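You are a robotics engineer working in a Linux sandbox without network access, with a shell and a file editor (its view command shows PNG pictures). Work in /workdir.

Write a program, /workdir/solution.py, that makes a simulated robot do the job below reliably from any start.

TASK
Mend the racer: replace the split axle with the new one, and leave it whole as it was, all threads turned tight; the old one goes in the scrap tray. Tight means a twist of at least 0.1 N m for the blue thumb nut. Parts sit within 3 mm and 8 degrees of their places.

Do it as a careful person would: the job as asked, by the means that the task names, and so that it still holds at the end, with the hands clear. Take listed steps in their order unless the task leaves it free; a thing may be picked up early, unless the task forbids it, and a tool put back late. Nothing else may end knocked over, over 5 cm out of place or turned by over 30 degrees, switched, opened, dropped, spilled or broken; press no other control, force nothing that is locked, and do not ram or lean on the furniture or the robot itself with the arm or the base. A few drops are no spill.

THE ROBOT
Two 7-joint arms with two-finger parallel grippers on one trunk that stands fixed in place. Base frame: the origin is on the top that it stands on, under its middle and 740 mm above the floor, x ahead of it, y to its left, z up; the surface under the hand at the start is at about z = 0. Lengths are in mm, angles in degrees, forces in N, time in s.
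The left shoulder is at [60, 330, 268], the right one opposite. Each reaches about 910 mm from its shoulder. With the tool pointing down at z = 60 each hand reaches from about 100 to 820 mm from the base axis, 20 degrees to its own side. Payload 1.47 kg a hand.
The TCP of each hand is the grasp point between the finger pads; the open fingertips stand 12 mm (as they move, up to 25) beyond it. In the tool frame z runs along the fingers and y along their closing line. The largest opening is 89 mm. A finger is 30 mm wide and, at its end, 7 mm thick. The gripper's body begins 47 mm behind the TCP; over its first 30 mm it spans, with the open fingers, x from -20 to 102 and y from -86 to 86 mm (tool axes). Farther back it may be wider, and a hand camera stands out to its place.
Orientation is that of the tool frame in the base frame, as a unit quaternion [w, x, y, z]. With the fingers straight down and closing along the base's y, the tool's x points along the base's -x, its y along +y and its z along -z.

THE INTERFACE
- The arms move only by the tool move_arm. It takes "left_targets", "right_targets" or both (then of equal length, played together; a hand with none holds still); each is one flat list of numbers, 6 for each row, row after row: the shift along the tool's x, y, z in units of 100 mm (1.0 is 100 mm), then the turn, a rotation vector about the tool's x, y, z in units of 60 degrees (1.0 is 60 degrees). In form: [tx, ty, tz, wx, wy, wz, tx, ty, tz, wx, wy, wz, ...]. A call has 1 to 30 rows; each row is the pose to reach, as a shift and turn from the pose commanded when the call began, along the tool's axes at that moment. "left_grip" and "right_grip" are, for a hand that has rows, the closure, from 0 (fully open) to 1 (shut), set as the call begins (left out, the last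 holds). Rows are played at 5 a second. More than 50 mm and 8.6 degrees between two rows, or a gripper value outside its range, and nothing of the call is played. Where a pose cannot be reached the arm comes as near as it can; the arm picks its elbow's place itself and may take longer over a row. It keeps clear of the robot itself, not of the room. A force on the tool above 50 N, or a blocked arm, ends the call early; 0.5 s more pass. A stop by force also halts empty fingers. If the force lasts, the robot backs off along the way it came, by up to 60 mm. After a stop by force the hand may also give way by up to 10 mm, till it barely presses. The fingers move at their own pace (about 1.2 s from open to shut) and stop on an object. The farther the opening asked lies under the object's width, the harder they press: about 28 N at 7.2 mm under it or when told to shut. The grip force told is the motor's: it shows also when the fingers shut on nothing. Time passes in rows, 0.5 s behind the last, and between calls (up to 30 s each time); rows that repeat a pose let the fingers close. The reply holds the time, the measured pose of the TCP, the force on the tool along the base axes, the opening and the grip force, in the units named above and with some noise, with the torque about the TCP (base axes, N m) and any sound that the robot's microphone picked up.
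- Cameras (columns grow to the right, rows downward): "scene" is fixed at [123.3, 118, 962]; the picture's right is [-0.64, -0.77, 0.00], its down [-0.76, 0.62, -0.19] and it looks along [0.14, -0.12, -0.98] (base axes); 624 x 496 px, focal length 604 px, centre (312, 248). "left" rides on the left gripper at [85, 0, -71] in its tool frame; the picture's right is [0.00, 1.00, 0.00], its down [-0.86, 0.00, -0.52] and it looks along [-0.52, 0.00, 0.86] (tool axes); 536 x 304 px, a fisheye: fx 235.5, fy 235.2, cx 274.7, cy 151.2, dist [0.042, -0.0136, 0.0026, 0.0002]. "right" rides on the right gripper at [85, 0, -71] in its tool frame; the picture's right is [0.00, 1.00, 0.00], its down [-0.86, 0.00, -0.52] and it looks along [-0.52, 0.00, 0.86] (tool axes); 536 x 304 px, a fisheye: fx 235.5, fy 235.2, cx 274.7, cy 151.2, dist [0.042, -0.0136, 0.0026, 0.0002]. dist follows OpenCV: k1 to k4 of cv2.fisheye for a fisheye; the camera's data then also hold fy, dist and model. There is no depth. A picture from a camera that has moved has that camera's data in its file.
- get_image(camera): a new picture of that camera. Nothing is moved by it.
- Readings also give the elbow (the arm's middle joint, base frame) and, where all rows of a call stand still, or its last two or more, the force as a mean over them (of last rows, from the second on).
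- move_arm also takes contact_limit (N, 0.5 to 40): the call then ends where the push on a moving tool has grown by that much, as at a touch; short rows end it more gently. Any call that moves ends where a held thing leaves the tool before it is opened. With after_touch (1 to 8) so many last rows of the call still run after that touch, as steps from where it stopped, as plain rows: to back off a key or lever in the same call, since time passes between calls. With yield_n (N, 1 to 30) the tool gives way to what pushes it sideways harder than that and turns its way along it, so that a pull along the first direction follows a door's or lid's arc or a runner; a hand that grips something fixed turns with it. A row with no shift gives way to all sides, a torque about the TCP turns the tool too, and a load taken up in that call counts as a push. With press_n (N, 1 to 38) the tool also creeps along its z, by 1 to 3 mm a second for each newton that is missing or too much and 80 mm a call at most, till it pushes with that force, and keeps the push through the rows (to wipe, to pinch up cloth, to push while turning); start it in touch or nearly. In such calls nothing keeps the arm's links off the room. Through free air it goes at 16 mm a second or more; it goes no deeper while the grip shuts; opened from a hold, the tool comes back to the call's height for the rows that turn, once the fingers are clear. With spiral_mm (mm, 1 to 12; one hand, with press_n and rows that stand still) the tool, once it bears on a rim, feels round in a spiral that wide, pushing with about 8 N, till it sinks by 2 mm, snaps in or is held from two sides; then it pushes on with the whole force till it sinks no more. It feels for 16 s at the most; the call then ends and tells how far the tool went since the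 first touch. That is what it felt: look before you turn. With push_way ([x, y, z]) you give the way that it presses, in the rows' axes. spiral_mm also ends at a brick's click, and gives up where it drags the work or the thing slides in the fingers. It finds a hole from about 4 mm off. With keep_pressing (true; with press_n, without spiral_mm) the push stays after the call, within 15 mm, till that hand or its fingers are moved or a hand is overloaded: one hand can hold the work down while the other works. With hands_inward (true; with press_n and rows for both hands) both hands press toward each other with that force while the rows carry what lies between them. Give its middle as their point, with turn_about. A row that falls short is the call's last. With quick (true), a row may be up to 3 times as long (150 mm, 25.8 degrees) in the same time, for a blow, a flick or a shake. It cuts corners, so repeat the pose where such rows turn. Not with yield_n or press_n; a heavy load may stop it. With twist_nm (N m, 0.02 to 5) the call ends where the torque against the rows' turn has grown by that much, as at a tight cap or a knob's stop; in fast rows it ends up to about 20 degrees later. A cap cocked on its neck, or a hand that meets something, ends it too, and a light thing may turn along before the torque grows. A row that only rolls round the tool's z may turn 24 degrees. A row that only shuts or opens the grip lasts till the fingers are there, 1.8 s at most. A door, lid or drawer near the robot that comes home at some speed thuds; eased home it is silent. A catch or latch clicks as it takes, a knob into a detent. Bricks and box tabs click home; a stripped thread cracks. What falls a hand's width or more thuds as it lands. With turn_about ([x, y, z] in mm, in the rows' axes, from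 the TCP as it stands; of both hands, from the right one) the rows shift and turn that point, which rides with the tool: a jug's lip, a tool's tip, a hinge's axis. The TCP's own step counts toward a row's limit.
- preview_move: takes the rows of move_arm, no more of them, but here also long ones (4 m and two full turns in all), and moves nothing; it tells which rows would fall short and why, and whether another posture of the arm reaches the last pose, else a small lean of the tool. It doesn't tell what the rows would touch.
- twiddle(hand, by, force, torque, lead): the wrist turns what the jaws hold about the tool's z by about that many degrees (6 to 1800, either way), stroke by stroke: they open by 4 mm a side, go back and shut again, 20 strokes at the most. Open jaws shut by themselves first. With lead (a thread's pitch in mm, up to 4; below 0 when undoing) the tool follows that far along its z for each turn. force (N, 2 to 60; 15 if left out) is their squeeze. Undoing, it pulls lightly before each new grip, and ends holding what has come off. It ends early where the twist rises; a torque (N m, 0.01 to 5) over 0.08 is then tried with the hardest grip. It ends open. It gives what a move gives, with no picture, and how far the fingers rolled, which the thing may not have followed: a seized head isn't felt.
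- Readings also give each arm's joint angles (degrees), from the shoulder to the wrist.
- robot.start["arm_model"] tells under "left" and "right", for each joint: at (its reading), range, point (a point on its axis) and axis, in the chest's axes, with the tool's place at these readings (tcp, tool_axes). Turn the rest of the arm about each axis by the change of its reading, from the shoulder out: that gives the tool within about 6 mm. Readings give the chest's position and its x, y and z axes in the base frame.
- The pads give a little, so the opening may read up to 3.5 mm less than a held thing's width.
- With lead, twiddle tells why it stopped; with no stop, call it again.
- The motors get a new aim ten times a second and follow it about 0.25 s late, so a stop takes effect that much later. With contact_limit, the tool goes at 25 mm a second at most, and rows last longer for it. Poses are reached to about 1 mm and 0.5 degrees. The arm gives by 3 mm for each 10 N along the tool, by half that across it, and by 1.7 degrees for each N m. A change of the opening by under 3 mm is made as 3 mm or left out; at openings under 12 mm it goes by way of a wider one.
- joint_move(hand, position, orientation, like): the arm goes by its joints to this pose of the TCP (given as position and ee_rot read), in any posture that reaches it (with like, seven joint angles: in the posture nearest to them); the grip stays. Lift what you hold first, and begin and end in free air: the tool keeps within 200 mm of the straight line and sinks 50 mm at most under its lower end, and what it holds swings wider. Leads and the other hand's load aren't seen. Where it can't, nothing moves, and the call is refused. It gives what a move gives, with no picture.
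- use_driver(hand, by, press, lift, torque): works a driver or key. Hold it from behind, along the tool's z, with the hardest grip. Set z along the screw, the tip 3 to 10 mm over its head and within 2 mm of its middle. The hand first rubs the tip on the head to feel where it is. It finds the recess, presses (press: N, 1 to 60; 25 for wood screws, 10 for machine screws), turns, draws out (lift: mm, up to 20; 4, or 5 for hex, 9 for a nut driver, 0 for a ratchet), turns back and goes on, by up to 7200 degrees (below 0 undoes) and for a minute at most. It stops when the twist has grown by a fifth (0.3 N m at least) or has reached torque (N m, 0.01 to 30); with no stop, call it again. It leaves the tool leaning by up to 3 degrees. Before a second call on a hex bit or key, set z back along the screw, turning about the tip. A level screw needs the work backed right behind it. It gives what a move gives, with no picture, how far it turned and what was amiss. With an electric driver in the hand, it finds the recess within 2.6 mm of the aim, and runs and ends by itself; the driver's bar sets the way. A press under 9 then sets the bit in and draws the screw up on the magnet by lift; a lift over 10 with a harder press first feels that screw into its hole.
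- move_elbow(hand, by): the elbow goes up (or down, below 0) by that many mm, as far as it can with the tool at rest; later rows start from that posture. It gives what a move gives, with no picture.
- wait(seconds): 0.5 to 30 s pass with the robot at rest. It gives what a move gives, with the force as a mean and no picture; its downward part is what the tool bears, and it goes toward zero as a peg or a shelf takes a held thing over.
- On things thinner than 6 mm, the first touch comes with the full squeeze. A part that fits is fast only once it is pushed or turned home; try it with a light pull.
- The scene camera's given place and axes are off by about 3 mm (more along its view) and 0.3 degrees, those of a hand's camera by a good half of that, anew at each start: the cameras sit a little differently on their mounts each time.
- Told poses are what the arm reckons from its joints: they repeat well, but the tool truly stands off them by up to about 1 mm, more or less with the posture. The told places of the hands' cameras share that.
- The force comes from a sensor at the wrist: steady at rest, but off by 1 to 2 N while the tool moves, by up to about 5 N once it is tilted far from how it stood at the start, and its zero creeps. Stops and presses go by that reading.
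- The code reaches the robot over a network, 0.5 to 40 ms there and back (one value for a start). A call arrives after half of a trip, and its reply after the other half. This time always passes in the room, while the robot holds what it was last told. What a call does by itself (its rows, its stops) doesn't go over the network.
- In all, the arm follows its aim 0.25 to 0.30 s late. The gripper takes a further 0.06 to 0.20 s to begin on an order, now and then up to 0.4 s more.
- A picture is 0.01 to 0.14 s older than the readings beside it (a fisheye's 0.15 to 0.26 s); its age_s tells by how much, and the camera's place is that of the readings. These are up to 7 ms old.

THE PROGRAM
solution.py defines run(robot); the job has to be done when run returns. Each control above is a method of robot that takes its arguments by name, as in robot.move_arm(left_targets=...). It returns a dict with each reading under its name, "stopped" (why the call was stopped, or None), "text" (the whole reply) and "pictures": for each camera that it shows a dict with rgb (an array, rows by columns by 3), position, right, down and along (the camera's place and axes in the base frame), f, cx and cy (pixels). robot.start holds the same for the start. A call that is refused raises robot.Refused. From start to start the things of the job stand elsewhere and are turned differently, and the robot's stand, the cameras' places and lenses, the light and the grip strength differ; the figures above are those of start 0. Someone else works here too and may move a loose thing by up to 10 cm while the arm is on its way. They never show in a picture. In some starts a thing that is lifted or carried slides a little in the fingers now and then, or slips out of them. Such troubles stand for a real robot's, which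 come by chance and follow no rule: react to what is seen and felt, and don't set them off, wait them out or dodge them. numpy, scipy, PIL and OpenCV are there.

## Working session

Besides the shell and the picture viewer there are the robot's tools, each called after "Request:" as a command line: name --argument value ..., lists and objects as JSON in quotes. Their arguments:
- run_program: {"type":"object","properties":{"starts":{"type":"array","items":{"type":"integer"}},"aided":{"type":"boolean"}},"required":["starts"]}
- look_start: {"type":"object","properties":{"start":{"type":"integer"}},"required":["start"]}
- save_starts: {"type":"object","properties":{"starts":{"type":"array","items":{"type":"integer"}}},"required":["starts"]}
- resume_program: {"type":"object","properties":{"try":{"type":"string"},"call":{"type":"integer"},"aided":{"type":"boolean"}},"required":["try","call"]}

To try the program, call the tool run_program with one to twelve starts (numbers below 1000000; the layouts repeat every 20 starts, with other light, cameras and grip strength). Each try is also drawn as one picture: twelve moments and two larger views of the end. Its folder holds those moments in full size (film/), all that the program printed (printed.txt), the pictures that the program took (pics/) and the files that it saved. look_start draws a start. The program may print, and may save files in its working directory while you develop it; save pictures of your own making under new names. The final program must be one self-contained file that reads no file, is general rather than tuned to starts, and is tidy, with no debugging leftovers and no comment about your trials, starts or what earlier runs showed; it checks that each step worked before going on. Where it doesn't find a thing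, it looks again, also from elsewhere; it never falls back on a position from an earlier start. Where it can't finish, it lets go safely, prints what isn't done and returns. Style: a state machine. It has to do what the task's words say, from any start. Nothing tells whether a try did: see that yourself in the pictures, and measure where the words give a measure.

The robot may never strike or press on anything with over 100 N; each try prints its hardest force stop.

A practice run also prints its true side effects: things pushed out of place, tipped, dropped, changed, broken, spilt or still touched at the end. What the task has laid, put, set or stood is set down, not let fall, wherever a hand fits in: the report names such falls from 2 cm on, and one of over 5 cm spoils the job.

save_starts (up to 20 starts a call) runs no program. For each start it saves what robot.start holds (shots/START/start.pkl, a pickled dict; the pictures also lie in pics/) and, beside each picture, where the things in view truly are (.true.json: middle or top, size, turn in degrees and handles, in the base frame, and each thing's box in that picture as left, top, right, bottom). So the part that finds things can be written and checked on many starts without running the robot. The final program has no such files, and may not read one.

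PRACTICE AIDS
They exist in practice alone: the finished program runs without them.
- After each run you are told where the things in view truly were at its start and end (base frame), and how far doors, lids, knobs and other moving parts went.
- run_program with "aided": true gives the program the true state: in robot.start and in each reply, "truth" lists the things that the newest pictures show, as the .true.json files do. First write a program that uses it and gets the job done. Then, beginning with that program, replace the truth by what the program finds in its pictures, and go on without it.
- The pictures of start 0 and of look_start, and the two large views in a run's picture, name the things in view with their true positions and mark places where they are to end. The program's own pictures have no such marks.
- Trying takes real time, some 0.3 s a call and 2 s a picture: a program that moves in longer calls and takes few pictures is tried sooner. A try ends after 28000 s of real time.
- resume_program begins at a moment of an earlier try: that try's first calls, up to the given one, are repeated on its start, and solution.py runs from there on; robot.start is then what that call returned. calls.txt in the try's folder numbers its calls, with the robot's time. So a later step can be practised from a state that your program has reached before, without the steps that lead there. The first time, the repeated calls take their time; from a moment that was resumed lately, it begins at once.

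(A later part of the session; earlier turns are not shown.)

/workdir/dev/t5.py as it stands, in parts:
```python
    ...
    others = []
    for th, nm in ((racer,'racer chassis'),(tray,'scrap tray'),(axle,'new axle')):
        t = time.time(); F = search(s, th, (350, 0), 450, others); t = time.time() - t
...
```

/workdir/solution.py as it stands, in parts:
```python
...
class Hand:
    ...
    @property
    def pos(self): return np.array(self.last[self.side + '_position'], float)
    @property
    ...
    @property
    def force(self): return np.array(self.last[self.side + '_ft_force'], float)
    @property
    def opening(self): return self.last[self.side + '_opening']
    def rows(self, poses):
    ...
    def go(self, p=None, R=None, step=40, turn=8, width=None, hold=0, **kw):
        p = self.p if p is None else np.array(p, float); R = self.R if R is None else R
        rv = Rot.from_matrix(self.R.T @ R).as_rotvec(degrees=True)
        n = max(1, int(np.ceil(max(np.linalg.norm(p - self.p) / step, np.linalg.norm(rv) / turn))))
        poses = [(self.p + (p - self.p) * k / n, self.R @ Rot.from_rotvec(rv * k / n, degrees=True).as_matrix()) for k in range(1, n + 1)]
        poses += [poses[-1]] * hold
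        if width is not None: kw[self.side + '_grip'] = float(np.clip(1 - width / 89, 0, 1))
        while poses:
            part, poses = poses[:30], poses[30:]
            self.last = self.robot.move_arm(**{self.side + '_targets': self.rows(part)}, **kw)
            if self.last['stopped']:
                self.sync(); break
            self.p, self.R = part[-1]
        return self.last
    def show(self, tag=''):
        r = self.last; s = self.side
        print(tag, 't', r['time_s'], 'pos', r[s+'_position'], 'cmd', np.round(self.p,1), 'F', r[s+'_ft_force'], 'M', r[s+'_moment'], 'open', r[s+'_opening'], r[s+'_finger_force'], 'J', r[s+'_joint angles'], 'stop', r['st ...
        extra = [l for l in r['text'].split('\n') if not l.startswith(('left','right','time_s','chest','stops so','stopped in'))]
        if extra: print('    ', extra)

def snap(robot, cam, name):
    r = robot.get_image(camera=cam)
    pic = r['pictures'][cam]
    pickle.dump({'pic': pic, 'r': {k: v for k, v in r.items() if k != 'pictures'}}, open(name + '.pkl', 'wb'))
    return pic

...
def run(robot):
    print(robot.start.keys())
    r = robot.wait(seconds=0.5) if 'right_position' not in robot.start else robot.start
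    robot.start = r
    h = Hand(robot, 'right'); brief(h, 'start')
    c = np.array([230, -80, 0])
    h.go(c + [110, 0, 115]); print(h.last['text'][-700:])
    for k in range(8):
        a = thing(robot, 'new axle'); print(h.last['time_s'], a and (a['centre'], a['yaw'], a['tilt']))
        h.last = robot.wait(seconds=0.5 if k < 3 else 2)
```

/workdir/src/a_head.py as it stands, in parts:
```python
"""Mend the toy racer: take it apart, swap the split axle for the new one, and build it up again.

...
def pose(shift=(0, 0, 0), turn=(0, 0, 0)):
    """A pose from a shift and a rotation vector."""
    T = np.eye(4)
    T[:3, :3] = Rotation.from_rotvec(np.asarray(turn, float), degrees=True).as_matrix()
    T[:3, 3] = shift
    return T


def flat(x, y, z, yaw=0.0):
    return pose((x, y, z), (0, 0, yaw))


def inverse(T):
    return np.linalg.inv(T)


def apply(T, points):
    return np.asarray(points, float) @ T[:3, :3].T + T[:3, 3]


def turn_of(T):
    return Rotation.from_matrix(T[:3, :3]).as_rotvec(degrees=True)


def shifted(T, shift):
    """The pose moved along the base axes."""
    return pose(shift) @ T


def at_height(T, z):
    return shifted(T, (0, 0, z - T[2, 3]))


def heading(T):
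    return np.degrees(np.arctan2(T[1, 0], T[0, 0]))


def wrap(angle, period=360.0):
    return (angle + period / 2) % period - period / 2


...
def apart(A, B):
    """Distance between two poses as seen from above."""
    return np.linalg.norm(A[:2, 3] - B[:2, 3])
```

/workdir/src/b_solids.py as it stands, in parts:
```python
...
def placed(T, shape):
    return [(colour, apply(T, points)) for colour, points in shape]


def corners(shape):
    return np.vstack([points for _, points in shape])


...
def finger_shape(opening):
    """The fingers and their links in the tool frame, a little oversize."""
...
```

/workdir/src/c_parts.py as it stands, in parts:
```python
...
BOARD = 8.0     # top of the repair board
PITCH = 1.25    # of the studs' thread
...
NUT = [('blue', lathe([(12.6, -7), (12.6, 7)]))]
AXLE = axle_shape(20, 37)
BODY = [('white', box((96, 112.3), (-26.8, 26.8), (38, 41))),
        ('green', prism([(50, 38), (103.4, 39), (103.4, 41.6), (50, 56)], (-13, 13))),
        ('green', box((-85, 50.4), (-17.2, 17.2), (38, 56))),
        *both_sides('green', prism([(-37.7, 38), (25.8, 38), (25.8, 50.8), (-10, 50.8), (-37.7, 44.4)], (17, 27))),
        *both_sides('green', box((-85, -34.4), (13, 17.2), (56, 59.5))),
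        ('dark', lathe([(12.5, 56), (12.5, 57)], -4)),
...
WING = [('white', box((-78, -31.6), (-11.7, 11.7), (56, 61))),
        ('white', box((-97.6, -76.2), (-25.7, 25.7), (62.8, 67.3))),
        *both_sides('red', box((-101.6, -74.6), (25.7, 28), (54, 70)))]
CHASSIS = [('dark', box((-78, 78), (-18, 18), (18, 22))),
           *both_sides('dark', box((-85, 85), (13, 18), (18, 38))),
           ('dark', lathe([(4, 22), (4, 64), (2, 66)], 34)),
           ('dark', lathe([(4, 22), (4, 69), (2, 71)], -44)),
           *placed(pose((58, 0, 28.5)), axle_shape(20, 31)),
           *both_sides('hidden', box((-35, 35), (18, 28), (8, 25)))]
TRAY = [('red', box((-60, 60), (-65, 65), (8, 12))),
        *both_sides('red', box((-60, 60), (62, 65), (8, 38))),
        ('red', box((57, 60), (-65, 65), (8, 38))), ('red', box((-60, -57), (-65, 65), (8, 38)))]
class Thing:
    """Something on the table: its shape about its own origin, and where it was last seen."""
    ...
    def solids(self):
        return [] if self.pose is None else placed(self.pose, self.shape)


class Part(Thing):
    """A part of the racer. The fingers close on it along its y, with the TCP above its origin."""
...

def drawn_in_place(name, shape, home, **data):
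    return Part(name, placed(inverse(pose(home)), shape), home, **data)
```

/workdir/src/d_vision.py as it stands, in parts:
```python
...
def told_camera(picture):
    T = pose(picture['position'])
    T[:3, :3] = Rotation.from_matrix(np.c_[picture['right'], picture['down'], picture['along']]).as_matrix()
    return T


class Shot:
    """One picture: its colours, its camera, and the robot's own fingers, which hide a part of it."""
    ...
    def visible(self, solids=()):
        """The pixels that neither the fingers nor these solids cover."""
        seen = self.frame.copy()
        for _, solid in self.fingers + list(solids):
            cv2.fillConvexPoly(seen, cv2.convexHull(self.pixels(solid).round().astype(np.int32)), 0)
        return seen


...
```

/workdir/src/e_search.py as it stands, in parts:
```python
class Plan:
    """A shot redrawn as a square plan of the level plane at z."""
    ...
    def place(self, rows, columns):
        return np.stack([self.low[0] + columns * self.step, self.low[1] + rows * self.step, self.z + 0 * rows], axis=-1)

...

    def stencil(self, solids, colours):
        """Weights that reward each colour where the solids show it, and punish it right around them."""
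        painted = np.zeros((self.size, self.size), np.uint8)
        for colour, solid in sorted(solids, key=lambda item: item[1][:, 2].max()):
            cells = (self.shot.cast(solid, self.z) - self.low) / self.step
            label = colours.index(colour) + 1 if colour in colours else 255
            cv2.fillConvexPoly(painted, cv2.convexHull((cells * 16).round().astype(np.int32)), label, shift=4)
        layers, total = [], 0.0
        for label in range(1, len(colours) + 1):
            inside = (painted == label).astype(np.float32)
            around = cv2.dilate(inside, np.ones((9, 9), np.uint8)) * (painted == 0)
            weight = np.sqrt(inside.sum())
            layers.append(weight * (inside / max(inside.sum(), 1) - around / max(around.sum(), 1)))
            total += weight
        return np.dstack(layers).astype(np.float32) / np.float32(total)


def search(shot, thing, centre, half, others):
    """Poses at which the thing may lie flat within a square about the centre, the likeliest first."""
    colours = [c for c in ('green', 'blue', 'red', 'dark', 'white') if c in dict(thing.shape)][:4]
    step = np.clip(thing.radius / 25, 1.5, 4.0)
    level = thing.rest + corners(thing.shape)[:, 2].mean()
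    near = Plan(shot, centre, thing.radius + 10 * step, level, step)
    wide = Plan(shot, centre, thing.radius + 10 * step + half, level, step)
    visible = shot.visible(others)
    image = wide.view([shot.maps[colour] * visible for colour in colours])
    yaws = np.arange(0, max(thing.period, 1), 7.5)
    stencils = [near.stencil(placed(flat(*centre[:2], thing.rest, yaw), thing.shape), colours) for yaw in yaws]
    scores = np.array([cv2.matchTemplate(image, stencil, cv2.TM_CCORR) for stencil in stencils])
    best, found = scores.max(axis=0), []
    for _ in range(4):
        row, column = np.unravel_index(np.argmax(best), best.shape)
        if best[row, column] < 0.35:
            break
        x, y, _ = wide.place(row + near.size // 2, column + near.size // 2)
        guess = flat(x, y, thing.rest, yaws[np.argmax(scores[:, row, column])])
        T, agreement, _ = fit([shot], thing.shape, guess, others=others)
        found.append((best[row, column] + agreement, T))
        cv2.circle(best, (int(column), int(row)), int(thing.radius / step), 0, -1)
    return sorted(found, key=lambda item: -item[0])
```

```bash
cd /workdir; cat > src/f_arm.py <<'E'
# ------------------------------------------------------------------------------------------------ arms

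OPEN = 89.0
POSTURE = [70, -25, -45, 122, -18, 75, -135]    # the right arm's joints, with the elbow up and to its own side


class Trouble(Exception):
    """A step went wrong in a way that another attempt may mend."""


def upright(x, y, z, yaw):
    """The tool pointing down, its camera side toward the heading yaw."""
    return flat(x, y, z, yaw) @ pose(turn=(180, 0, 0))


class Arm:
    """One arm. Every move starts from the measured pose, so that small offsets don't add up."""

    def __init__(self, robot, side):
        self.robot, self.side = robot, side
        self.shoulder = np.array(robot.start['arm_model'][side]['point'][0][:2])
        self.read(robot.start)

    def read(self, reply):
        w, x, y, z = reply[self.side + '_ee_rot']
        self.tool = pose(reply[self.side + '_position'], Rotation.from_quat([x, y, z, w]).as_rotvec(degrees=True))
        self.force = np.array(reply.get(self.side + '_mean force', reply[self.side + '_ft_force']))
        self.twist = reply[self.side + '_moment'][2]
        self.opening = reply[self.side + '_opening']
        self.joints = reply[self.side + '_joint angles']

    def play(self, rows, rest=0, opening=None, **options):
        """Play rows of shift and turn, then rest; tells whether they ran to their end."""
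        rows = np.array(list(rows) + [rows[-1]] * rest, float) / (100, 100, 100, 60, 60, 60)
        options[self.side + '_targets'] = rows.ravel().tolist()
        if opening is not None:
            options[self.side + '_grip'] = float(np.clip(1 - opening / OPEN, 0, 1))
        reply = self.robot.move_arm(**options)
        self.read(reply)
        return not reply['stopped']

    def swing_to(self, target):
        """By how much the arm swings about its shoulder on the way to the pose."""
        now, then = (complex(*(T[:2, 3] - self.shoulder)) for T in (self.tool, target))
        return np.angle(then / now, deg=True)

    def wrist_at(self, target):
        """The last joint's angle at the pose."""
        return wrap(self.joints[6] + heading(inverse(self.tool) @ target) + self.swing_to(target))

    def move(self, target, step=30.0, rest=0, **options):
        """Go straight to the pose, rolling the way the wrist has room for; tells whether nothing stopped it."""
        roll = self.wrist_at(target) - self.joints[6] - self.swing_to(target)
        way = inverse(self.tool) @ target
        lean = turn_of(pose(turn=(0, 0, -roll)) @ way)
        count = int(max(np.linalg.norm(way[:3, 3]) / step, (abs(roll) + np.linalg.norm(lean)) / 8)) + 1
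        path = [pose(way[:3, 3] * s, (0, 0, roll * s)) @ pose(turn=lean * s) for s in np.linspace(0, 1, count + 1)]
        for first in range(0, count, 21):
            legs = [inverse(path[first]) @ T for T in path[first + 1:first + 22]]
            if not self.play([(*T[:3, 3], *turn_of(T)) for T in legs], rest * (first + 21 >= count), **options):
                return False
        return True

    def go(self, target, **options):
        """Move through free air."""
        if not self.move(target, **options):
            raise Trouble('the arm was stopped on its way')
        distance, angle = gap(self.tool, target)
        if distance > 8 or angle > 5:
            raise Trouble('the arm fell short')

    def settle(self, target):
        """Come to rest on the pose, as exactly as the readings tell."""
        for _ in range(4):
            self.go(target, step=15, rest=2)
            distance, angle = gap(self.tool, target)
            if distance < 0.3 and angle < 0.3:
                return

    def rise(self, by, step=15.0, **options):
        self.go(shifted(self.tool, (0, 0, by)), step=step, **options)

    def fingers(self, opening):
        self.play([np.zeros(6)], opening=opening)

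    def roll(self, angle, advance=0.0, rate=23.0, **options):
        """Turn about the tool's z, clockwise from above, and advance along it."""
        shares = np.linspace(0, 1, int(abs(angle) / rate) + 2)[1:]
        return self.play([(0, 0, advance * s, 0, 0, angle * s) for s in shares], **options)

    def repose(self, target, like):
        """Go to the pose by the joints, in the posture nearest to the one given."""
        x, y, z, w = Rotation.from_matrix(target[:3, :3]).as_quat().tolist()
        self.read(self.robot.joint_move(hand=self.side, position=target[:3, 3].tolist(), orientation=[w, x, y, z], like=like))

    def holds(self, part):
        return abs(self.opening - part.width) < 4


E
cat > src/g_job.py <<'E'
# ------------------------------------------------------------------------------------------------ the job

HOVER = 115.0       # TCP height for a close look
LOOKOUT = 300.0     # TCP height for a wide look
WRIST = 135.0       # a stroke turns the last joint between minus and plus this
TIGHT = 0.17        # N m, well over the twist asked for
ATTEMPTS = 8        # at each move of a part
IN_HAND = (4, 0.3, 4, 0.3, 6, 0.3)      # spreads of a held part's slide; the pads leave it three ways to go
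PECKS = [(0, 0)] + [(r * np.cos(a), r * np.sin(a)) for r, n in ((1.4, 6), (2.8, 10)) for a in np.arange(n) * 2 * np.pi / n]


class Job:
    """The state machine. Each state is a method that returns the next one; Trouble leads to recover."""

    def __init__(self, robot):
        self.robot = robot
        self.arm, self.idle_arm = Arm(robot, 'right'), Arm(robot, 'left')
        self.mount = inverse(self.arm.tool) @ told_camera(robot.start['pictures']['right'])
        self.front_nut = Part('front nut', NUT, (34, 0, 63), width=25.3, depth=20.8, entry=7.5, period=0)
        self.rear_nut = Part('rear nut', NUT, (-44, 0, 68), width=25.3, depth=20.8, entry=7.5, period=0)
        self.wing = drawn_in_place('wing', WING, (-88, 0, 62), width=56.2, depth=16.5, entry=15)
        self.body = drawn_in_place('body', BODY, (-5, 0, 46), width=53.8, depth=16, entry=32)
        self.old_axle = Part('split axle', AXLE, (-62, 0, 28.5), width=74, depth=10, entry=13, period=180)
        self.new_axle = Part('new axle', AXLE, (-62, 0, 28.5), width=72, depth=10, entry=13, period=180)
        self.new_axle.mounted = False
        self.nuts = [self.front_nut, self.rear_nut]
        self.covers = self.nuts + [self.wing, self.body]
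        self.parts = self.covers + [self.old_axle, self.new_axle]
        self.racer, self.tray = Thing('racer', []), Thing('scrap tray', TRAY, period=180)
        self.wide_shots = []                            # they show where the board is bare
        self.spots = {}                                 # where the parts are laid aside
        self.undone = {nut: 0.0 for nut in self.nuts}   # how far each nut has been turned off
        self.loose_nuts = set()
        self.part = self.goal = None                    # the move at hand: to 'board', 'tray' or 'racer'
        self.in_hand = self.first_seen = None           # the held part's pose in the tool frame: true, and as first fitted
        self.unloaded = 0.0                             # the force reading with nothing in the fingers
        self.troubles = 0

    def run(self):
        state = self.make_room
        while state:
            try:
                state = state()
            except (Trouble, self.robot.Refused) as trouble:
                print(f'{state.__name__}: {trouble}')
                self.troubles += 1
                state = self.recover if self.troubles < ATTEMPTS else None if state == self.give_up else self.give_up

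    # ---- seeing

    def look(self):
        picture = self.robot.get_image(camera='right')['pictures']['right']
        return Shot(picture, self.arm.tool @ self.mount, placed(self.arm.tool, finger_shape(self.arm.opening)))

    def look_from(self, view):
        self.travel(view, rest=2)
        return self.look()

    def look_at_scene(self):
        picture = self.robot.get_image(camera='scene')['pictures']['scene']
        return Shot(picture, told_camera(picture))

    def place_racer(self, T):
        """Note the racer's pose, and with it its present shape and the poses of the parts on it."""
        mounted = [part for part in self.parts if part.mounted]
        self.racer.shape = CHASSIS + [solid for part in mounted for solid in placed(part.home, part.shape)]
        self.racer.pose = T
        for part in mounted:
            part.pose = None if T is None else T @ part.home

    def solids_but(self, thing):
        """All that is known to be on the table, other than the thing."""
        rest = [other for other in self.parts + [self.tray] if other is not thing]
        if thing is self.racer:
            return [solid for other in rest if other is self.tray or not other.mounted for solid in other.solids()]
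        chassis = [] if self.racer.pose is None else placed(self.racer.pose, CHASSIS)
        return chassis + [solid for other in rest for solid in other.solids()]

    def sightings(self, thing):
        """Poses at which the thing may be: where it last was, then what ever wider looks turn up."""
        def likely(shot, centre, half):
            return [T for score, T in search(shot, thing, centre, half, self.solids_but(thing)) if score > 1.15]

        if thing.pose is not None:
            last = thing.pose[:3, 3]
            yield thing.pose
            yield from likely(self.look_from(upright(*last[:2], 200, 180)), last, 130)
        yield from likely(self.look_at_scene(), (350, 0), 450)
        for y in (-200, 0, 200, -400):
            shot = self.look_from(upright(330, y, LOOKOUT, 180))
            self.wide_shots.append(shot)
            yield from likely(shot, (300, y), 200)
            yield from likely(self.look_at_scene(), (350, 0), 450)

    def find(self, thing):
        """Have a close look at a loose thing, and search for it if it isn't where it was."""
        for T in self.sightings(thing):
            for _ in range(3):
                view = self.grip_on(thing, T) if thing in self.parts else upright(*T[:3, 3], 180)
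                shot = self.look_from(shifted(view, view[:3, 2] * (view[2, 3] - HOVER)))
                seen, agreement, _ = fit([shot], thing.shape, T, spread(thing, PLANAR), self.solids_but(thing))
                if agreement < 0.5:
                    break
                if apart(seen, T) < 8:
                    thing.pose = seen
                    return
                T = seen
        raise Trouble(f'the {thing.name} is nowhere to be seen')

    def free_spot(self, part):
        """The nearest place on the board where the part has room all round."""
        plan = Plan(None, self.racer.pose[:3, 3], 400, BOARD, 3.0)
        bare = np.zeros((plan.size, plan.size), np.uint8)
        for plan.shot in self.wide_shots:
            bare[plan.view([plan.shot.maps['board'] * plan.shot.visible()])[..., 0] > 0.5] = 1
        bare = cv2.morphologyEx(bare, cv2.MORPH_CLOSE, np.ones((2, 2), np.uint8))
        reserved = [solid for other, T in self.spots.items() if other is not part and self.new_axle.mounted <= (not other.mounted)
                    for solid in placed(T, other.shape)]
        plan.cover(bare, self.solids_but(part) + placed(self.racer.pose @ part.home, part.shape) + reserved, 0)
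        room = cv2.distanceTransform(bare, cv2.DIST_L2, 5) * plan.step
        lying = flat(*self.racer.pose[:2, 3], part.rest, heading(self.racer.pose))
        footprint = plan.cover(np.zeros_like(bare), placed(lying, part.shape), 1)
        margin = int(part.radius / plan.step) + 1
        middle = slice(plan.size // 2 - margin, plan.size // 2 + margin + 1)
        room = cv2.erode(room, footprint[middle, middle])
        places = plan.place(*np.indices(room.shape))
        cost = np.linalg.norm(places - part.pose[:3, 3], axis=2) - 20 * np.minimum(room, 32)
        cost[np.linalg.norm(places[..., :2] - self.arm.shoulder, axis=2) < 230] = np.inf
        best = np.unravel_index(np.argmin(cost), cost.shape)
        if room[best] < 15:
            raise Trouble(f'there is no room for the {part.name}')
        return flat(*places[best][:2], part.rest, heading(lying))

    def see_in_hand(self, guess):
        """The held part's pose in the tool frame, as a new picture shows it."""
        T, agreement, _ = fit([self.look()], self.part.shape, self.arm.tool @ guess, spread(self.part, IN_HAND),
                              self.solids_but(self.part))
        if agreement < 0.35 or not self.arm.holds(self.part):
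            raise Trouble(f'the {self.part.name} is not in the fingers as it should be')
        return inverse(self.arm.tool) @ T

    def follow_slide(self):
        """Take up whatever the held part has slid since it was last seen."""
        seen = self.see_in_hand(self.first_seen)
        distance, angle = gap(seen, self.first_seen)
        if distance > 0.7 or angle > 1.0:
            print(f'the {self.part.name} slid by {distance:.1f} mm and {angle:.1f} degrees')
            self.in_hand = self.in_hand @ inverse(self.first_seen) @ seen
            self.first_seen = seen

    # ---- moving

    def grip_on(self, part, T):
        """The tool's pose on a part at T: the turn that suits the wrist, leaning outward close to the shoulder."""
        turns = [T @ flat(0, 0, 0, yaw) for yaw in (0, 180)]
        limit = 150 if part.period == 360 else 90
        T = min(turns, key=lambda turn: max(abs(self.arm.wrist_at(turn @ part.grip)), limit))
        outward = T[:2, 3] - self.arm.shoulder
        lack = max(0.0, 205 - np.linalg.norm(outward))
        x, y = T[:2, :2].T @ outward / np.linalg.norm(outward)
        if part.mounted or lack == 0:
            return T @ part.grip
        pitch = np.clip(0.22 * lack * x / max(x * x, 0.25), -30, 30)
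        return T @ pose(turn=(np.clip(-0.22 * lack * y ** 3, -7, 7), pitch, 0)) @ part.grip

    def travel(self, target, rest=0):
        """Go up, across and down to the pose, just high enough to clear what lies under the way."""
        arm = self.arm
        load = finger_shape(arm.opening)[:2] + (placed(self.in_hand, self.part.shape) if self.in_hand is not None else [])
        load = np.vstack([corners(load) @ T[:3, :3].T for T in (arm.tool, target)])
        start, way = arm.tool[:2, 3], target[:2, 3] - arm.tool[:2, 3]
        points = corners(self.solids_but(self.part if self.in_hand is not None else None) + [('', np.array([[*start, 35]]))])
        shares = np.clip((points[:, :2] - start) @ way / (way @ way + 1e-6), 0, 1)
        near = np.linalg.norm(start + shares[:, None] * way - points[:, :2], axis=1) < np.linalg.norm(load[:, :2], axis=1).max() + 45
        level = max(points[near, 2].max() + 10 - load[:, 2].min(), target[2, 3])
        step = 30 if self.in_hand is None else 15
        if arm.tool[2, 3] < level - 2:
            arm.go(at_height(arm.tool, level), step=step)
        if target[2, 3] < level - 2:
            arm.go(at_height(target, level), step=step)
        arm.go(target, step=step, rest=rest)

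    def tool_for(self, T):
        """The tool's pose that puts the held part at T, or at a turn of T that looks the same and suits the wrist."""
        period = self.part.period or 15
        poses = [T @ flat(0, 0, 0, yaw) @ inverse(self.in_hand) for yaw in range(0, 360, period)]
        liked = -WRIST if self.part in self.nuts and self.goal == 'racer' else 0
        return min(poses, key=lambda tool: abs(self.arm.wrist_at(tool) - liked))

    def regrip(self, wrist):
        """Let go of the nut, turn the wrist back and take it again."""
        self.arm.fingers(self.part.width + 9)
        self.arm.roll(wrist - self.arm.joints[6], rest=1)
        self.unloaded = self.arm.force[2]
        self.arm.fingers(self.part.width - 10)
        if not self.arm.holds(self.part):
            raise Trouble(f'the {self.part.name} is no longer between the fingers')

    def comes_free(self, by):
        """Lift the part a little; if the racer hangs on it, lower it again."""
        self.arm.rise(by, step=3, rest=3)
        if self.arm.force[2] > self.unloaded - 1.8:
            return True
        self.arm.rise(-by, step=3)
        return False

    def let_go(self):
        self.part.pose = self.arm.tool @ self.in_hand
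        self.in_hand = None
        self.arm.fingers(min(self.part.width + 11, OPEN))
        self.arm.rise(max(HOVER - self.arm.tool[2, 3], 25))
        self.arm.fingers(OPEN)

    def lower_onto(self, T):
        """Bring the held part to T and lower it till it bears there; then let go."""
        self.travel(shifted(self.tool_for(T), (0, 0, 35)), rest=2)
        self.follow_slide()
        tool = self.tool_for(T)
        clear = self.arm.move(shifted(tool, (0, 0, 4)), step=4, contact_limit=4)
        touched = not self.arm.move(shifted(tool, (0, 0, -10)), step=1, contact_limit=3) if clear else True
        if not self.arm.holds(self.part) or not touched or self.arm.tool[2, 3] > tool[2, 3] + 6:
            self.spots.pop(self.part, None)
            raise Trouble(f'the {self.part.name} did not come to rest where it should')
        self.let_go()

    # ---- states

    def make_room(self):
        """Park the left arm, and bring the right one into its working posture."""
        for arm in (self.idle_arm, self.arm):
            arm.go(at_height(arm.tool, max(arm.tool[2, 3], 360)), opening=OPEN)
        self.idle_arm.move(upright(300, 480, 360, 180))
        self.arm.repose(upright(350, -300, 400, 180), POSTURE)
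        return self.find_racer

    def find_racer(self):
        """Find the racer, and from four sides measure both its place and the camera's on the hand."""
        self.place_racer(None)
        for T in self.sightings(self.racer):
            shot = self.look_from(upright(*apply(T, (0, -40, 0))[:2], 220, heading(T) + 90))
            T, agreement, _ = fit([shot], self.racer.shape, T)
            if agreement < 0.5:
                continue
            self.place_racer(T)
            views = ((-5, 90), (-25, 0), (-5, -90), (15, -160))
            shots = [self.look_from(T @ upright(x, 0, HOVER, yaw)) for x, yaw in views] + [shot]
            T, agreement, change = fit(shots, self.racer.shape, T, calibrate=True)
            if agreement > 0.5:
                self.mount = self.mount @ change
                self.place_racer(T)
                self.wide_shots += shots
                return self.survey
        raise Trouble('the racer is nowhere to be seen')

    def survey(self):
        """Find the tray and the new axle, and choose where to lay the parts, the largest first."""
        for thing in (self.new_axle, self.tray):
            self.find(thing)
        self.wide_shots.append(self.look_at_scene())
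        for part in reversed(self.covers):
            self.spots[part] = self.free_spot(part)
        return self.inspect

    def inspect(self):
        """Measure the racer anew, and see that each part on it is in its place."""
        T = self.racer.pose
        self.place_racer(T)
        shots = [self.look_from(T @ upright(x, 0, HOVER, yaw)) for x, yaw in ((-5, 90), (-40, 0))]
        T, agreement, _ = fit(shots, self.racer.shape, T, others=self.solids_but(self.racer))
        if agreement < 0.45:
            raise Trouble('the racer does not look as it should')
        self.place_racer(T)
        for part in self.parts:
            if part.mounted:
                part.pose, _, _ = fit(shots, part.shape, part.pose, spread(part, (2, 2, 0, 0, 0, 2)), self.solids_but(part), reaches=(5, 3, 2))
        return self.choose

    def choose(self):
        """Take the racer apart down to the axle, then build it up in the reverse order."""
        removals = [(part, 'board') for part in self.covers if part.mounted and not self.new_axle.mounted]
        if self.old_axle.mounted or apart(self.old_axle.pose, self.tray.pose) > 45:
            removals.append((self.old_axle, 'tray'))
        fittings = [(part, 'racer') for part in [self.new_axle] + self.covers[::-1] if not part.mounted or part in self.loose_nuts]
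        if not removals + fittings:
            return self.finish
        move = (removals + fittings)[0]
        if move != (self.part, self.goal):
            self.troubles = 0
        self.part, self.goal = move
        if self.goal == 'tray':
            self.find(self.tray)
        return self.grasp

    def grasp(self):
        """Come down over the part, close the fingers, and see that they have it."""
        arm, part = self.arm, self.part
        if not part.mounted:
            self.find(part)
        grip = self.grip_on(part, part.pose)
        self.travel(shifted(grip, grip[:3, 2] * (grip[2, 3] - HOVER)))
        self.unloaded = arm.force[2]
        arm.go(grip @ pose((0, 0, -45)), opening=min(part.width + 17, OPEN), rest=2)
        if not arm.move(grip, step=5, contact_limit=5):
            raise Trouble(f'the fingers met something on their way to the {part.name}')
        arm.settle(grip)
        arm.fingers(part.width - 10)
        if not arm.holds(part):
            raise Trouble(f'the fingers missed the {part.name}')
        in_hand = inverse(grip) @ part.pose
        self.first_seen = self.see_in_hand(in_hand)
        if gap(self.first_seen, in_hand)[0] > 3:
            raise Trouble(f'the {part.name} lies off the middle of the fingers')
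        self.in_hand = in_hand
        if part in self.nuts and part.mounted:
            return self.screw_down if self.goal == 'racer' else self.unscrew
        return self.lift

    def unscrew(self):
        """Turn the nut off, stroke by stroke, till a light pull finds it free."""
        arm, nut = self.arm, self.part
        self.loose_nuts.add(nut)
        while self.undone[nut] < 12 * 360:
            self.regrip(WRIST)
            angle = -WRIST - arm.joints[6]
            if not arm.roll(angle, angle * PITCH / 360):
                raise Trouble(f'turning the {nut.name} was stopped')
            self.undone[nut] -= angle
            if self.undone[nut] > 5 * 360 and self.comes_free(3):
                return self.lift
        raise Trouble(f'the {nut.name} does not come off')

    def lift(self):
        """Lift the part clear of where it sat."""
        part = self.part
        if part.mounted and not self.comes_free(6):
            raise Trouble(f'the {part.name} sticks')
        self.arm.rise(part.entry if part.mounted else 15, step=6)
        part.mounted = False
        self.place_racer(self.racer.pose)
        return self.seat if self.goal == 'racer' else self.lay_down

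    def lay_down(self):
        """Set the part down in the tray, or on its spot on the board."""
        part = self.part
        if self.goal == 'tray':
            self.lower_onto(flat(*self.tray.pose[:2, 3], part.rest + 4, heading(self.tray.pose)))
        else:
            if part not in self.spots:
                self.spots[part] = self.free_spot(part)
            self.lower_onto(self.spots[part])
        self.find(part)
        return self.inspect

    def seat(self):
        """Lower the part into its place by touch, feeling round about if it catches."""
        arm, part = self.arm, self.part
        home = self.racer.pose @ part.home
        self.travel(shifted(self.tool_for(home), (0, 0, part.entry + 8)), rest=2)
        self.follow_slide()
        seated = self.tool_for(home)
        depth = part.entry if part in self.nuts else 0
        for dx, dy in PECKS:
            arm.settle(shifted(seated, (dx, dy, part.entry + 3)))
            arm.move(shifted(seated, (dx, dy, depth - 3)), step=1, contact_limit=3)
            if not arm.holds(part):
                raise Trouble(f'the {part.name} left the fingers')
            if arm.tool[2, 3] < seated[2, 3] + depth + 1.5:
                part.mounted = True
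                if part in self.nuts:
                    return self.screw_down
                self.let_go()
                return self.inspect
            arm.go(at_height(arm.tool, seated[2, 3] + part.entry + 3), step=4)
        raise Trouble(f'the {part.name} does not go into its place')

    def screw_down(self):
        """Run the nut down till the twist rises, then tighten it in small steps."""
        arm, nut = self.arm, self.part
        for _ in range(14):
            angle = WRIST - arm.joints[6]
            if not arm.roll(angle, angle * PITCH / 360, rate=12, twist_nm=0.05) or arm.twist > 0.07:
                break
            self.regrip(-WRIST)
        else:
            raise Trouble(f'the {nut.name} does not take on its thread')
        for _ in range(40):
            if arm.joints[6] > WRIST + 15:
                self.regrip(0)
            arm.roll(4, rest=2)
            if arm.twist >= TIGHT:
                self.loose_nuts.discard(nut)
                self.let_go()
                return self.inspect
        raise Trouble(f'the {nut.name} does not get tight')

    def recover(self):
        """Get the hand free: lay aside what it still holds, or note where that was lost."""
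        arm, part = self.arm, self.part
        self.arm.read(self.robot.wait(seconds=1.0))
        if self.in_hand is not None and arm.holds(part) and not part.mounted:
            arm.rise(20)
            self.spots[part] = self.free_spot(part)
            self.lower_onto(self.spots[part])
        elif self.in_hand is not None:
            if not part.mounted:
                T = arm.tool @ self.in_hand
                part.pose = flat(*T[:2, 3], part.rest, heading(T))
            self.in_hand = None
        arm.fingers(min(arm.opening + 20, OPEN))
        arm.go(at_height(arm.tool, max(arm.tool[2, 3], HOVER)))
        arm.fingers(OPEN)
        return self.make_room if self.racer.pose is None else self.survey if not self.spots else self.inspect

    def finish(self):
        self.arm.rise(150, step=30)
        print('The racer has its new axle and is whole again, its nuts are tight, and the split axle is in the scrap tray.')

    def give_up(self):
        """Let go safely, and tell what is left undone."""
        missing = [part.name for part in [self.new_axle] + self.covers if not part.mounted]
        print('Not done. Off the racer:', ', '.join(missing) or 'nothing', '- not tight:', ', '.join(nut.name for nut in self.loose_nuts) or 'nothing',
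              '- the split axle is', 'still in the racer' if self.old_axle.mounted else 'out')
        if self.in_hand is not None and self.arm.holds(self.part):
            self.arm.move(at_height(self.arm.tool, 20), step=2, contact_limit=3)
        self.arm.fingers(min(self.arm.opening + 15, OPEN))
        self.arm.move(at_height(self.arm.tool, 250))


def run(robot):
    Job(robot).run()
E
python - <<'E'
s=open('/workdir/src/e_search.py').read()
s=s.replace('''    def stencil(self''','''    def cover(self, image, solids, value):
        """Paint the ground under the solids."""
        for _, solid in solids:
            cv2.fillConvexPoly(image, cv2.convexHull(((solid[:, :2] - self.low) / self.step).round().astype(np.int32)), value)
        return image

    def stencil(self''')
s=s.replace("fit([shot], thing.shape, guess, others=others)","fit([shot], thing.shape, guess, spread(thing, PLANAR), others)")
open('/workdir/src/e_search.py','w').write(s)
s=open('/workdir/src/c_parts.py').read()
s=s.replace('''def drawn_in_place''','''def spread(thing, spreads):
    """The spreads without the turn that leaves a round thing as it is."""
    return np.array(spreads) * (1, 1, 1, 1, thing.shape is not AXLE, thing.shape is not NUT)


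def drawn_in_place''')
open('/workdir/src/c_parts.py','w').write(s)
E
cat > dev/hook.py <<'E'


# ===== dev hook =====
import pickle, traceback, builtins
_LOG = open('log.txt', 'w')
def _log(*a): _LOG.write(' '.join(str(x) for x in a) + '\n'); _LOG.flush()
_G = dict(t=0, state='', n=0, truth=None, calls=0)
def print(*a): builtins.print(_G['t'], *a); _log('PRINT', *a)
def _six(T): return np.round(np.r_[T[:3, 3], turn_of(T)], 1).tolist()
class _Robot:
    def __init__(self, robot): self._r = robot; self.start = robot.start; self.Refused = robot.Refused
    def __getattr__(self, name):
        def call(**kw):
            r = getattr(self._r, name)(**kw); _G['calls'] += 1
            if 'truth' in r and name == 'get_image': _G['truth'] = r['truth']
            if 'right_position' in r:
                _G['t'] = r['time_s']
                rows = kw.get('right_targets', [])
                o = {k: (round(v, 2) if isinstance(v, float) else v) for k, v in kw.items() if not k.endswith('targets')}
                extra = [l[:150] for l in r['text'].split('\n') if not l.startswith(('left', 'right_', 'time_s', 'chest', 'stops so', 'right joints allow'))]
                last = np.round(np.array(rows[-6:]) * (100, 100, 100, 60, 60, 60), 1).tolist() if rows else ''
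                _log(f"  #{_G['calls']} {r['time_s']} {name[:5]} {len(rows)//6} {last} {o or ''} -> {r['right_position']} F{r.get('right_mean force', r['right_ft_force'])} Mz {r['right_moment'][2]} o{r['right_opening']} J{np.round(r['right_joint angles']).astype(int).tolist()}", extra or '')
            return r
        return call
_Shot = Shot.__init__
def _shot(self, picture, camera, fingers=()):
    _Shot(self, picture, camera, fingers)
    job = _G['job']; self.n = _G['n']; _G['n'] += 1
    if SAVE: pickle.dump(dict(pic=picture, camera=camera, fingers=list(fingers), tool=job.arm.tool, opening=job.arm.opening, truth=_G['truth'], state=_G['state'], t=_G['t'], in_hand=job.in_hand,
        part=job.part and job.part.name, things={p.name: (p.pose, getattr(p, 'mounted', None)) for p in job.parts + [job.racer, job.tray]}), open(f's{self.n:03d}.pkl', 'wb'))
    T = [f"{t['name'].split()[-1] if 'axle' not in t['name'] else t['name'].split()[0]}{tuple(int(v) for v in t['centre'])}y{t['yaw']:.0f}t{t['tilt']}" for t in (_G['truth'] or []) if 'centre' in t and any(k in t['name'] for k in ('nut', 'wing', 'body', 'axle', 'chassis', 'tray', 'board'))]
    _log(f"  #{_G['calls']} SHOT {self.n}", *T)
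Shot.__init__ = _shot
_fit = fit
def fit(shots, shape, guess, *a, **k):
    T, ag, M = _fit(shots, shape, guess, *a, **k)
    names = [p.name for p in _G['job'].parts + [_G['job'].racer, _G['job'].tray] if p.shape is shape]
    _log('    fit', names[:1], [s.n for s in shots], 'at', _six(T), 'moved', _six(inverse(guess) @ T), f'agree {ag:.2f}', _six(M) if k.get('calibrate') else '')
    return T, ag, M
def _wrap(name):
    f = getattr(Job, name)
    def g(self):
        _G['state'] = name; _log('STATE', name, self.part and self.part.name, self.goal, _G['t'], '#', _G['calls'])
        if name in KEEP: pickle.dump({k: v for k, v in self.__dict__.items() if k not in ('robot', 'arm', 'idle_arm')} and _dump(self), open(f"job{_G['calls']}.pkl", 'wb'))
        return f(self)
    g.__name__ = name; setattr(Job, name, g)
def _dump(job):
    return dict(mount=job.mount, things={p.name: (p.pose, getattr(p, 'mounted', None)) for p in job.parts + [job.racer, job.tray]}, spots={p.name: T for p, T in job.spots.items()},
                undone={p.name: v for p, v in job.undone.items()}, loose=[p.name for p in job.loose_nuts], wide=[s.n for s in job.wide_shots])
SAVE = True; KEEP = ('inspect',)
for _n in STATES: _wrap(_n)
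def run(robot):
    job = _G['job'] = Job(_Robot(robot))
    try: job.run()
    except Exception: builtins.print(traceback.format_exc()[-1500:]); _log(traceback.format_exc())
E
cat > build.sh <<'E'
#!/bin/bash
# build.sh [dev]
cd /workdir
cat src/[a-z]_*.py > solution.py
if [ "$1" = dev ]; then
  echo; echo "STATES = $(python - <<'P'
import re
s=open('/workdir/src/g_job.py').read(); s=s[s.index('# ---- states'):]
print(re.findall(r'\n    def (\w+)\(self\):', s))
P
)" >> solution.py; cat dev/hook.py >> solution.py
fi
python -m py_compile solution.py && wc -l solution.py
E
chmod +x build.sh; ./build.sh dev
```

```text
1029 solution.py
```

Request:
run_program --starts '[0]' --aided true

```text
start 0: the program ran to its end; ended at 639 s after 393 calls; force stops 0; side effects: none; picture: runs/012_start0/film.png
truly, at the start (base frame, mm): narrow axle middle [280.0, 28.0, 29.0], turned -90.0 degrees; new axle middle [324.0, -290.0, 26.0], turned -57.0 degrees; green racer body middle [280.0, -16.0, 54.0], turned -90.0 degrees; white racer wing middle [280.0, -96.0, 62.0], turned -90.0 degrees; blue thumb nut middle [280.0, 4.0, 63.0], turned -90.0 degrees; blue thumb nut middle [280.0, -74.0, 68.0], turned -90.0 degrees; split axle middle [280.0, -92.0, 29.0], turned -90.0 degrees; scrap tray top [345.0, 205.0, 12.0], turned -90.0 degrees; racer leaflet middle [601.0, -99.0, 133.0], turned -95.0 degrees; scrap tray middle [345.0, 205.0, 23.0], turned -90.0 degrees; racer repair kit board middle [325.0, -30.0, 14.0], turned -90.0 degrees; racer chassis middle [280.0, -30.0, 44.0], turned -90.0 degrees; red t-shirt middle [433.0, 451.0, 32.0], its own corners (two of the hem, then the upper outer ends) [[354.0, 447.0, 1.0], [426.0, 456.0, 1.0],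 [482.0, 353.0, 1.0], [378.0, 528.0, 1.0]], the middle of its top edge [516.0, 430.0, 5.0], 20% lying open
truly, at the end (base frame, mm): narrow axle middle [280.0, 29.0, 29.0], turned -90.0 degrees; new axle middle [391.0, -240.0, 26.0], turned -59.0 degrees; green racer body middle [373.0, -11.0, 24.0], turned -90.0 degrees; white racer wing middle [419.0, -156.0, 16.0], turned -91.0 degrees; blue thumb nut middle [247.0, 122.0, 15.0], turned 153.0 degrees; blue thumb nut middle [347.0, -155.0, 15.0], turned -76.0 degrees; split axle middle [347.0, 203.0, 30.0], turned -90.0 degrees; scrap tray top [345.0, 205.0, 12.0], turned -90.0 degrees; racer leaflet middle [601.0, -99.0, 133.0], turned -95.0 degrees; racer chassis middle [280.0, -29.0, 44.0], turned -90.0 degrees; racer repair kit board middle [325.0, -30.0, 14.0], turned -90.0 degrees; red t-shirt middle [433.0, 451.0, 32.0], its own corners (two of the hem, then the upper outer ends) [[354.0, 447.0, 1.0], [426.0, 456.0, 1.0], [482.0, 353.0, 1.0], [378.0, 528.0, 1.0]], the middle of its top edge [516.0, 430.0, 5.0], 20% lying open; blue plug middle [187.0, 662.0, 6.0], turned -90.0 degrees; blue plug middle [187.0, 708.0, 6.0], turned -90.0 degrees; scrap tray middle [345.0, 205.0, 23.0], turned -90.0 degrees
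144.9 the front nut slid by 1.1 mm and 0.2 degrees
261.3 the rear nut slid by 1.4 mm and 2.4 degrees
298.9 the wing slid by 1.2 mm and 0.8 degrees
378.7 the split axle slid by 2.6 mm and 0.1 degrees
411.4 grasp: the new axle lies off the middle of the fingers
443.3 grasp: the new axle lies off the middle of the fingers
475.6 grasp: the new axle lies off the middle of the fingers
507.6 grasp: the new axle lies off the middle of the fingers
539.4 grasp: the new axle lies off the middle of the fingers
571.5 grasp: the new axle lies off the middle of the fingers
603.3 grasp: the new axle lies off the middle of the fingers
635.1 grasp: the new axle lies off the middle of the fingers
635.1 Not done. Off the racer: new axle, front nut, rear nut, wing, body - not tight: front nut, rear nut - the split axle is out
```

```bash
cd /workdir/runs/012_start0; grep -E "STATE|fit|PRINT" log.txt | cut -c1-170 | awk 'NR<=100' | sed 's/\.0\b//g'
```

```text
STATE make_room None None 0 # 0
STATE find_racer None None 6.5 # 4
    fit ['racer'] [0] at [286.8, -32.9, 0, 0, 0, 90.4] moved [3.1, -0.8, 0, 0, 0, 0.4] agree 0.88 
    fit ['racer'] [1] at [278.5, -34.4, 0, 0, 0, 90.1] moved [-1.4, 8.4, 0, 0, 0, -0.3] agree 0.88 
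    fit ['racer'] [2, 3, 4, 5, 1] at [280.2, -29.9, 0, 0, 0, 89.5] moved [4.5, -1.7, 0, 0, 0, -0.6] agree 0.89 [4.4, 2.7, 1.3, 0.3, -0.3, 0.7]
STATE survey None None 22.1 # 15
    fit ['split axle'] [6] at [332.3, -294.3, 26, 0, 0, 123.1] moved [0.7, -0.5, 0, 0, 0, 3.1] agree 0.47 
    fit ['split axle'] [7] at [322.9, -290, 26, 0, 0, 122] moved [0.1, -0.4, 0, 0, 0, 2] agree 0.99 
    fit ['split axle'] [8] at [317.7, -291, 26, 0, 0, 124.7] moved [1.9, 4.9, 0, 0, 0, 2.7] agree 0.36 
    fit ['split axle'] [9] at [396.9, -244.5, 26, 0, 0, 123.6] moved [0.4, -0.4, 0, 0, 0, -3.9] agree 1.00 
    fit ['split axle'] [9] at [347.9, -274, 26, 0, 0, 119.1] moved [0.1, -3.2, 0, 0, 0, -0.9] agree 0.54 
    fit ['split axle'] [10] at [387.6, -240.6, 26, 0, 0, 122.5] moved [8.4, 5.6, 0, 0, 0, -1.1] agree 1.00 
    fit ['split axle'] [11] at [388, -240.8, 26, 0, 0, 122.5] moved [-0.4, -0.3, 0, 0, 0, -0] agree 0.98 
    fit ['scrap tray'] [12] at [349.6, 203.9, 0, 0, 0, 90.3] moved [-4.8, 0.4, 0, 0, 0, 0.3] agree 0.80 
    fit ['scrap tray'] [12] at [454.3, 402.7, 0, 0, 0, 51.2] moved [3.2, -4.2, 0, 0, 0, 6.2] agree 0.38 
    fit ['scrap tray'] [12] at [397.8, 468.3, 0, 0, 0, 41.4] moved [34, -7.4, 0, 0, 0, -11.1] agree 0.31 
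    fit ['scrap tray'] [13] at [346.1, 205.2, 0, 0, 0, 89.4] moved [1.3, 3.6, 0, 0, 0, -0.9] agree 0.71 
STATE inspect None None 45.7 # 31
    fit ['racer'] [15, 16] at [280, -29.8, 0, 0, 0, 89.5] moved [0.1, 0.2, 0, 0, 0, 0] agree 0.92 
    fit ['front nut'] [15, 16] at [280.3, 4.4, 63, 0, 0, 89.5] moved [0.2, -0, 0, 0, 0, 0] agree 1.00 
    fit ['front nut'] [15, 16] at [279.6, -74, 68, 0, 0, 89.5] moved [-0.2, 0.1, 0, 0, 0, 0] agree 0.98 
    fit ['wing'] [15, 16] at [279.1, -117.4, 62, 0, 0, 88.9] moved [0.4, 0.1, 0, 0, 0, -0.6] agree 0.90 
    fit ['body'] [15, 16] at [280, -34.9, 46, 0, 0, 89.6] moved [-0.1, -0, 0, 0, 0, 0.1] agree 0.92 
    fit ['split axle'] [15, 16] at [279.3, -91.7, 28.5, 0, 0, 89.7] moved [0.1, 0.2, 0, 0, 0, 0.2] agree 0.89 
STATE choose None None 52.2 # 35
STATE grasp front nut board 52.2 # 35
    fit ['front nut'] [17] at [280.3, 2.8, 61.8, -1.5, 1.5, 89.8] moved [-1.6, -0.1, -1.8, -0, 1.9, 0] agree 1.00 
STATE unscrew front nut board 66.3 # 44
STATE lift front nut board 136 # 79
STATE lay_down front nut board 138.7 # 81
    fit ['front nut'] [18] at [247.1, 123, 48.7, -0.7, 1.3, 59.5] moved [0.9, 0.1, 0.6, 0, -0.2, 0] agree 1.00 
PRINT the front nut slid by 1.1 mm and 0.2 degrees
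    fit ['front nut'] [19] at [247, 122.5, 15.8, 0, -0.1, 74.4] moved [-0.7, 0.2, 0, 0, -0, 0] agree 0.96 
STATE inspect front nut board 154.5 # 92
    fit ['racer'] [20, 21] at [280.5, -29.4, 0, 0, 0, 89.6] moved [0.4, -0.5, 0, 0, 0, 0.1] agree 0.92 
    fit ['front nut'] [20, 21] at [280.2, -73.6, 68, 0, 0, 89.6] moved [-0.2, 0, 0, 0, 0, 0] agree 1.00 
    fit ['wing'] [20, 21] at [279.8, -117.2, 62, 0, 0, 89.3] moved [0.2, 0.1, 0, 0, 0, -0.2] agree 0.86 
    fit ['body'] [20, 21] at [280.5, -34.4, 46, 0, 0, 89.6] moved [0, -0, 0, 0, 0, 0] agree 0.94 
    fit ['split axle'] [20, 21] at [280.1, -91.4, 28.5, 0, 0, 89.7] moved [-0, -0.1, 0, 0, 0, 0.2] agree 0.91 
STATE choose front nut board 161.8 # 96
STATE grasp rear nut board 161.8 # 96
    fit ['front nut'] [22] at [280.2, -72.9, 68.8, -2.6, 2.6, 89.5] moved [0.4, 0, 0.1, 0, 3, -0] agree 1.00 
STATE unscrew rear nut board 173.6 # 105
STATE lift rear nut board 252.9 # 144
STATE lay_down rear nut board 255.6 # 146
    fit ['front nut'] [23] at [346.1, -156, 48.6, -0.3, 0.8, 29.4] moved [-0, 0, -1.4, -0, -2.4, 0] agree 1.00 
PRINT the rear nut slid by 1.4 mm and 2.4 degrees
    fit ['front nut'] [24] at [346.6, -155, 15.2, 0.2, 0.1, 29.4] moved [0.4, -0.1, 0, -0, 0, -0] agree 1.00 
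STATE inspect rear nut board 270.8 # 156
    fit ['racer'] [25, 26] at [280.1, -29.4, 0, 0, 0, 89.2] moved [0, 0.4, 0, 0, 0, -0.3] agree 0.91 
    fit ['wing'] [25, 26] at [279.1, -117.2, 62, 0, 0, 89.7] moved [0.2, -0.2, 0, 0, 0, 0.5] agree 0.86 
    fit ['body'] [25, 26] at [280, -34.5, 46, 0, 0, 89.1] moved [-0.1, 0.1, 0, 0, 0, -0.1] agree 0.94 
    fit ['split axle'] [25, 26] at [279.3, -91.2, 28.5, 0, 0, 89.5] moved [0.2, -0, 0, 0, 0, 0.3] agree 0.92 
STATE choose rear nut board 279 # 160
STATE grasp wing board 279 # 160
    fit ['wing'] [27] at [279, -117.4, 60.4, 3.1, -3.9, 89.3] moved [-0.2, -0.1, -1.4, 0.1, -4.3, -0.3] agree 0.71 
STATE lift wing board 290.9 # 169
STATE lay_down wing board 293.9 # 171
    fit ['wing'] [28] at [417.9, -176.3, 50.5, 3, -2.6, 89.3] moved [1, 0.1, 0.7, 0.1, 0.8, -0.2] agree 0.72 
PRINT the wing slid by 1.2 mm and 0.8 degrees
    fit ['wing'] [29] at [418.9, -177.3, 16.9, -0.3, -0.3, 88.5] moved [-0.4, -0.2, -0, -0, -0, -0.6] agree 0.89 
STATE inspect wing board 308 # 182
    fit ['racer'] [30, 31] at [279.6, -29.7, 0, 0, 0, 88.9] moved [-0.3, 0.5, 0, 0, 0, -0.3] agree 0.89 
    fit ['body'] [30, 31] at [279.5, -34.7, 46, 0, 0, 88.8] moved [-0, 0.1, 0, 0, 0, -0.1] agree 0.90 
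    fit ['split axle'] [30, 31] at [278.8, -91.5, 28.5, 0, 0, 89.3] moved [0.2, -0.3, 0, 0, 0, 0.4] agree 0.92 
STATE choose wing board 314.9 # 186
STATE grasp body board 314.9 # 186
    fit ['body'] [32] at [279.7, -35, 45, 0.8, -0.9, 88.7] moved [-0.1, 0.1, -1.3, -0.1, -1.3, -0.4] agree 0.96 
STATE lift body board 326.5 # 195
STATE lay_down body board 330.1 # 197
    fit ['body'] [33] at [373.1, -30.6, 49.7, 0.9, -1, 89.2] moved [-0.5, 0.1, -0.5, -0, -0.1, -0.1] agree 0.97 
    fit ['body'] [34] at [372.8, -29.3, 16.2, -0.1, 0.1, 89.2] moved [0.5, 0.2, 0, -0, -0, -0.5] agree 0.91 
STATE inspect body board 344.4 # 208
    fit ['racer'] [35, 36] at [279.9, -29.3, 0, 0, 0, 89.1] moved [0.4, -0.2, 0, 0, 0, 0.2] agree 0.75 
    fit ['split axle'] [35, 36] at [279.2, -91.5, 28.5, 0, 0, 88.8] moved [-0.2, -0.3, 0, 0, 0, -0.3] agree 0.87 
STATE choose body board 351.3 # 212
    fit ['scrap tray'] [37] at [346.9, 204.8, 0, 0, 0, 89.4] moved [-0.4, -0.9, 0, 0, 0, -0] agree 0.72 
STATE grasp split axle tray 355.1 # 214
    fit ['split axle'] [38] at [279.3, -92.1, 27.8, -0.2, 0.3, 88.6] moved [-0.2, 0.1, -0.7, -0.3, -0, -0.2] agree 0.84 
STATE lift split axle tray 368.1 # 223
STATE lay_down split axle tray 370.9 # 225
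    fit ['split axle'] [39] at [345.9, 206.5, 66.9, -0.1, -0.5, 89.4] moved [1.3, 0.1, 2.3, -0.1, -0, -0.1] agree 0.85 
PRINT the split axle slid by 2.6 mm and 0.1 degrees
    fit ['split axle'] [40] at [347.1, 204.5, 31.8, 0.1, 0.3, 88.5] moved [-0.4, 0.9, 0, -0, -0, -0.6] agree 0.83 
STATE inspect split axle tray 388.1 # 236
    fit ['racer'] [41, 42] at [280.1, -29.1, 0, 0, 0, 89.2] moved [0.2, -0.2, 0, 0, 0, 0.1] agree 0.75 
STATE choose split axle tray 394.9 # 240
STATE grasp new axle racer 394.9 # 240
    fit ['split axle'] [43] at [388.6, -241.3, 26, 0, 0, 122.9] moved [-0.7, -0.2, 0, 0, 0, 0.3] agree 0.91 
    fit ['split axle'] [44] at [385.4, -235.6, 20.5, -0.4, 0.5, 122.9] moved [6.6, -0.3, -6.5, 0.1, -0, -0.1] agree 0.86 
PRINT grasp: the new axle lies off the middle of the fingers
STATE recover new axle racer 411.4 # 251
STATE inspect new axle racer 416.1 # 255
    fit ['racer'] [45, 46] at [280, -29.2, 0, 0, 0, 89] moved [-0.1, 0.1, 0, 0, 0, -0.2] agree 0.71 
STATE choose new axle racer 426.9 # 260
STATE grasp new axle racer 426.9 # 260
    fit ['split axle'] [47] at [388.1, -239.9, 26, 0, 0, 122.5] moved [1.5, -0.3, 0, 0, 0, -0.3] agree 0.92 
    fit ['split axle'] [48] at [385.3, -235.1, 21, -0.1, -0, 122.4] moved [5.4, -0.2, -6.6, 0.1, 0, -0.1] agree 0.85 
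PRINT grasp: the new axle lies off the middle of the fingers
STATE recover new axle racer 443.3 # 271
```

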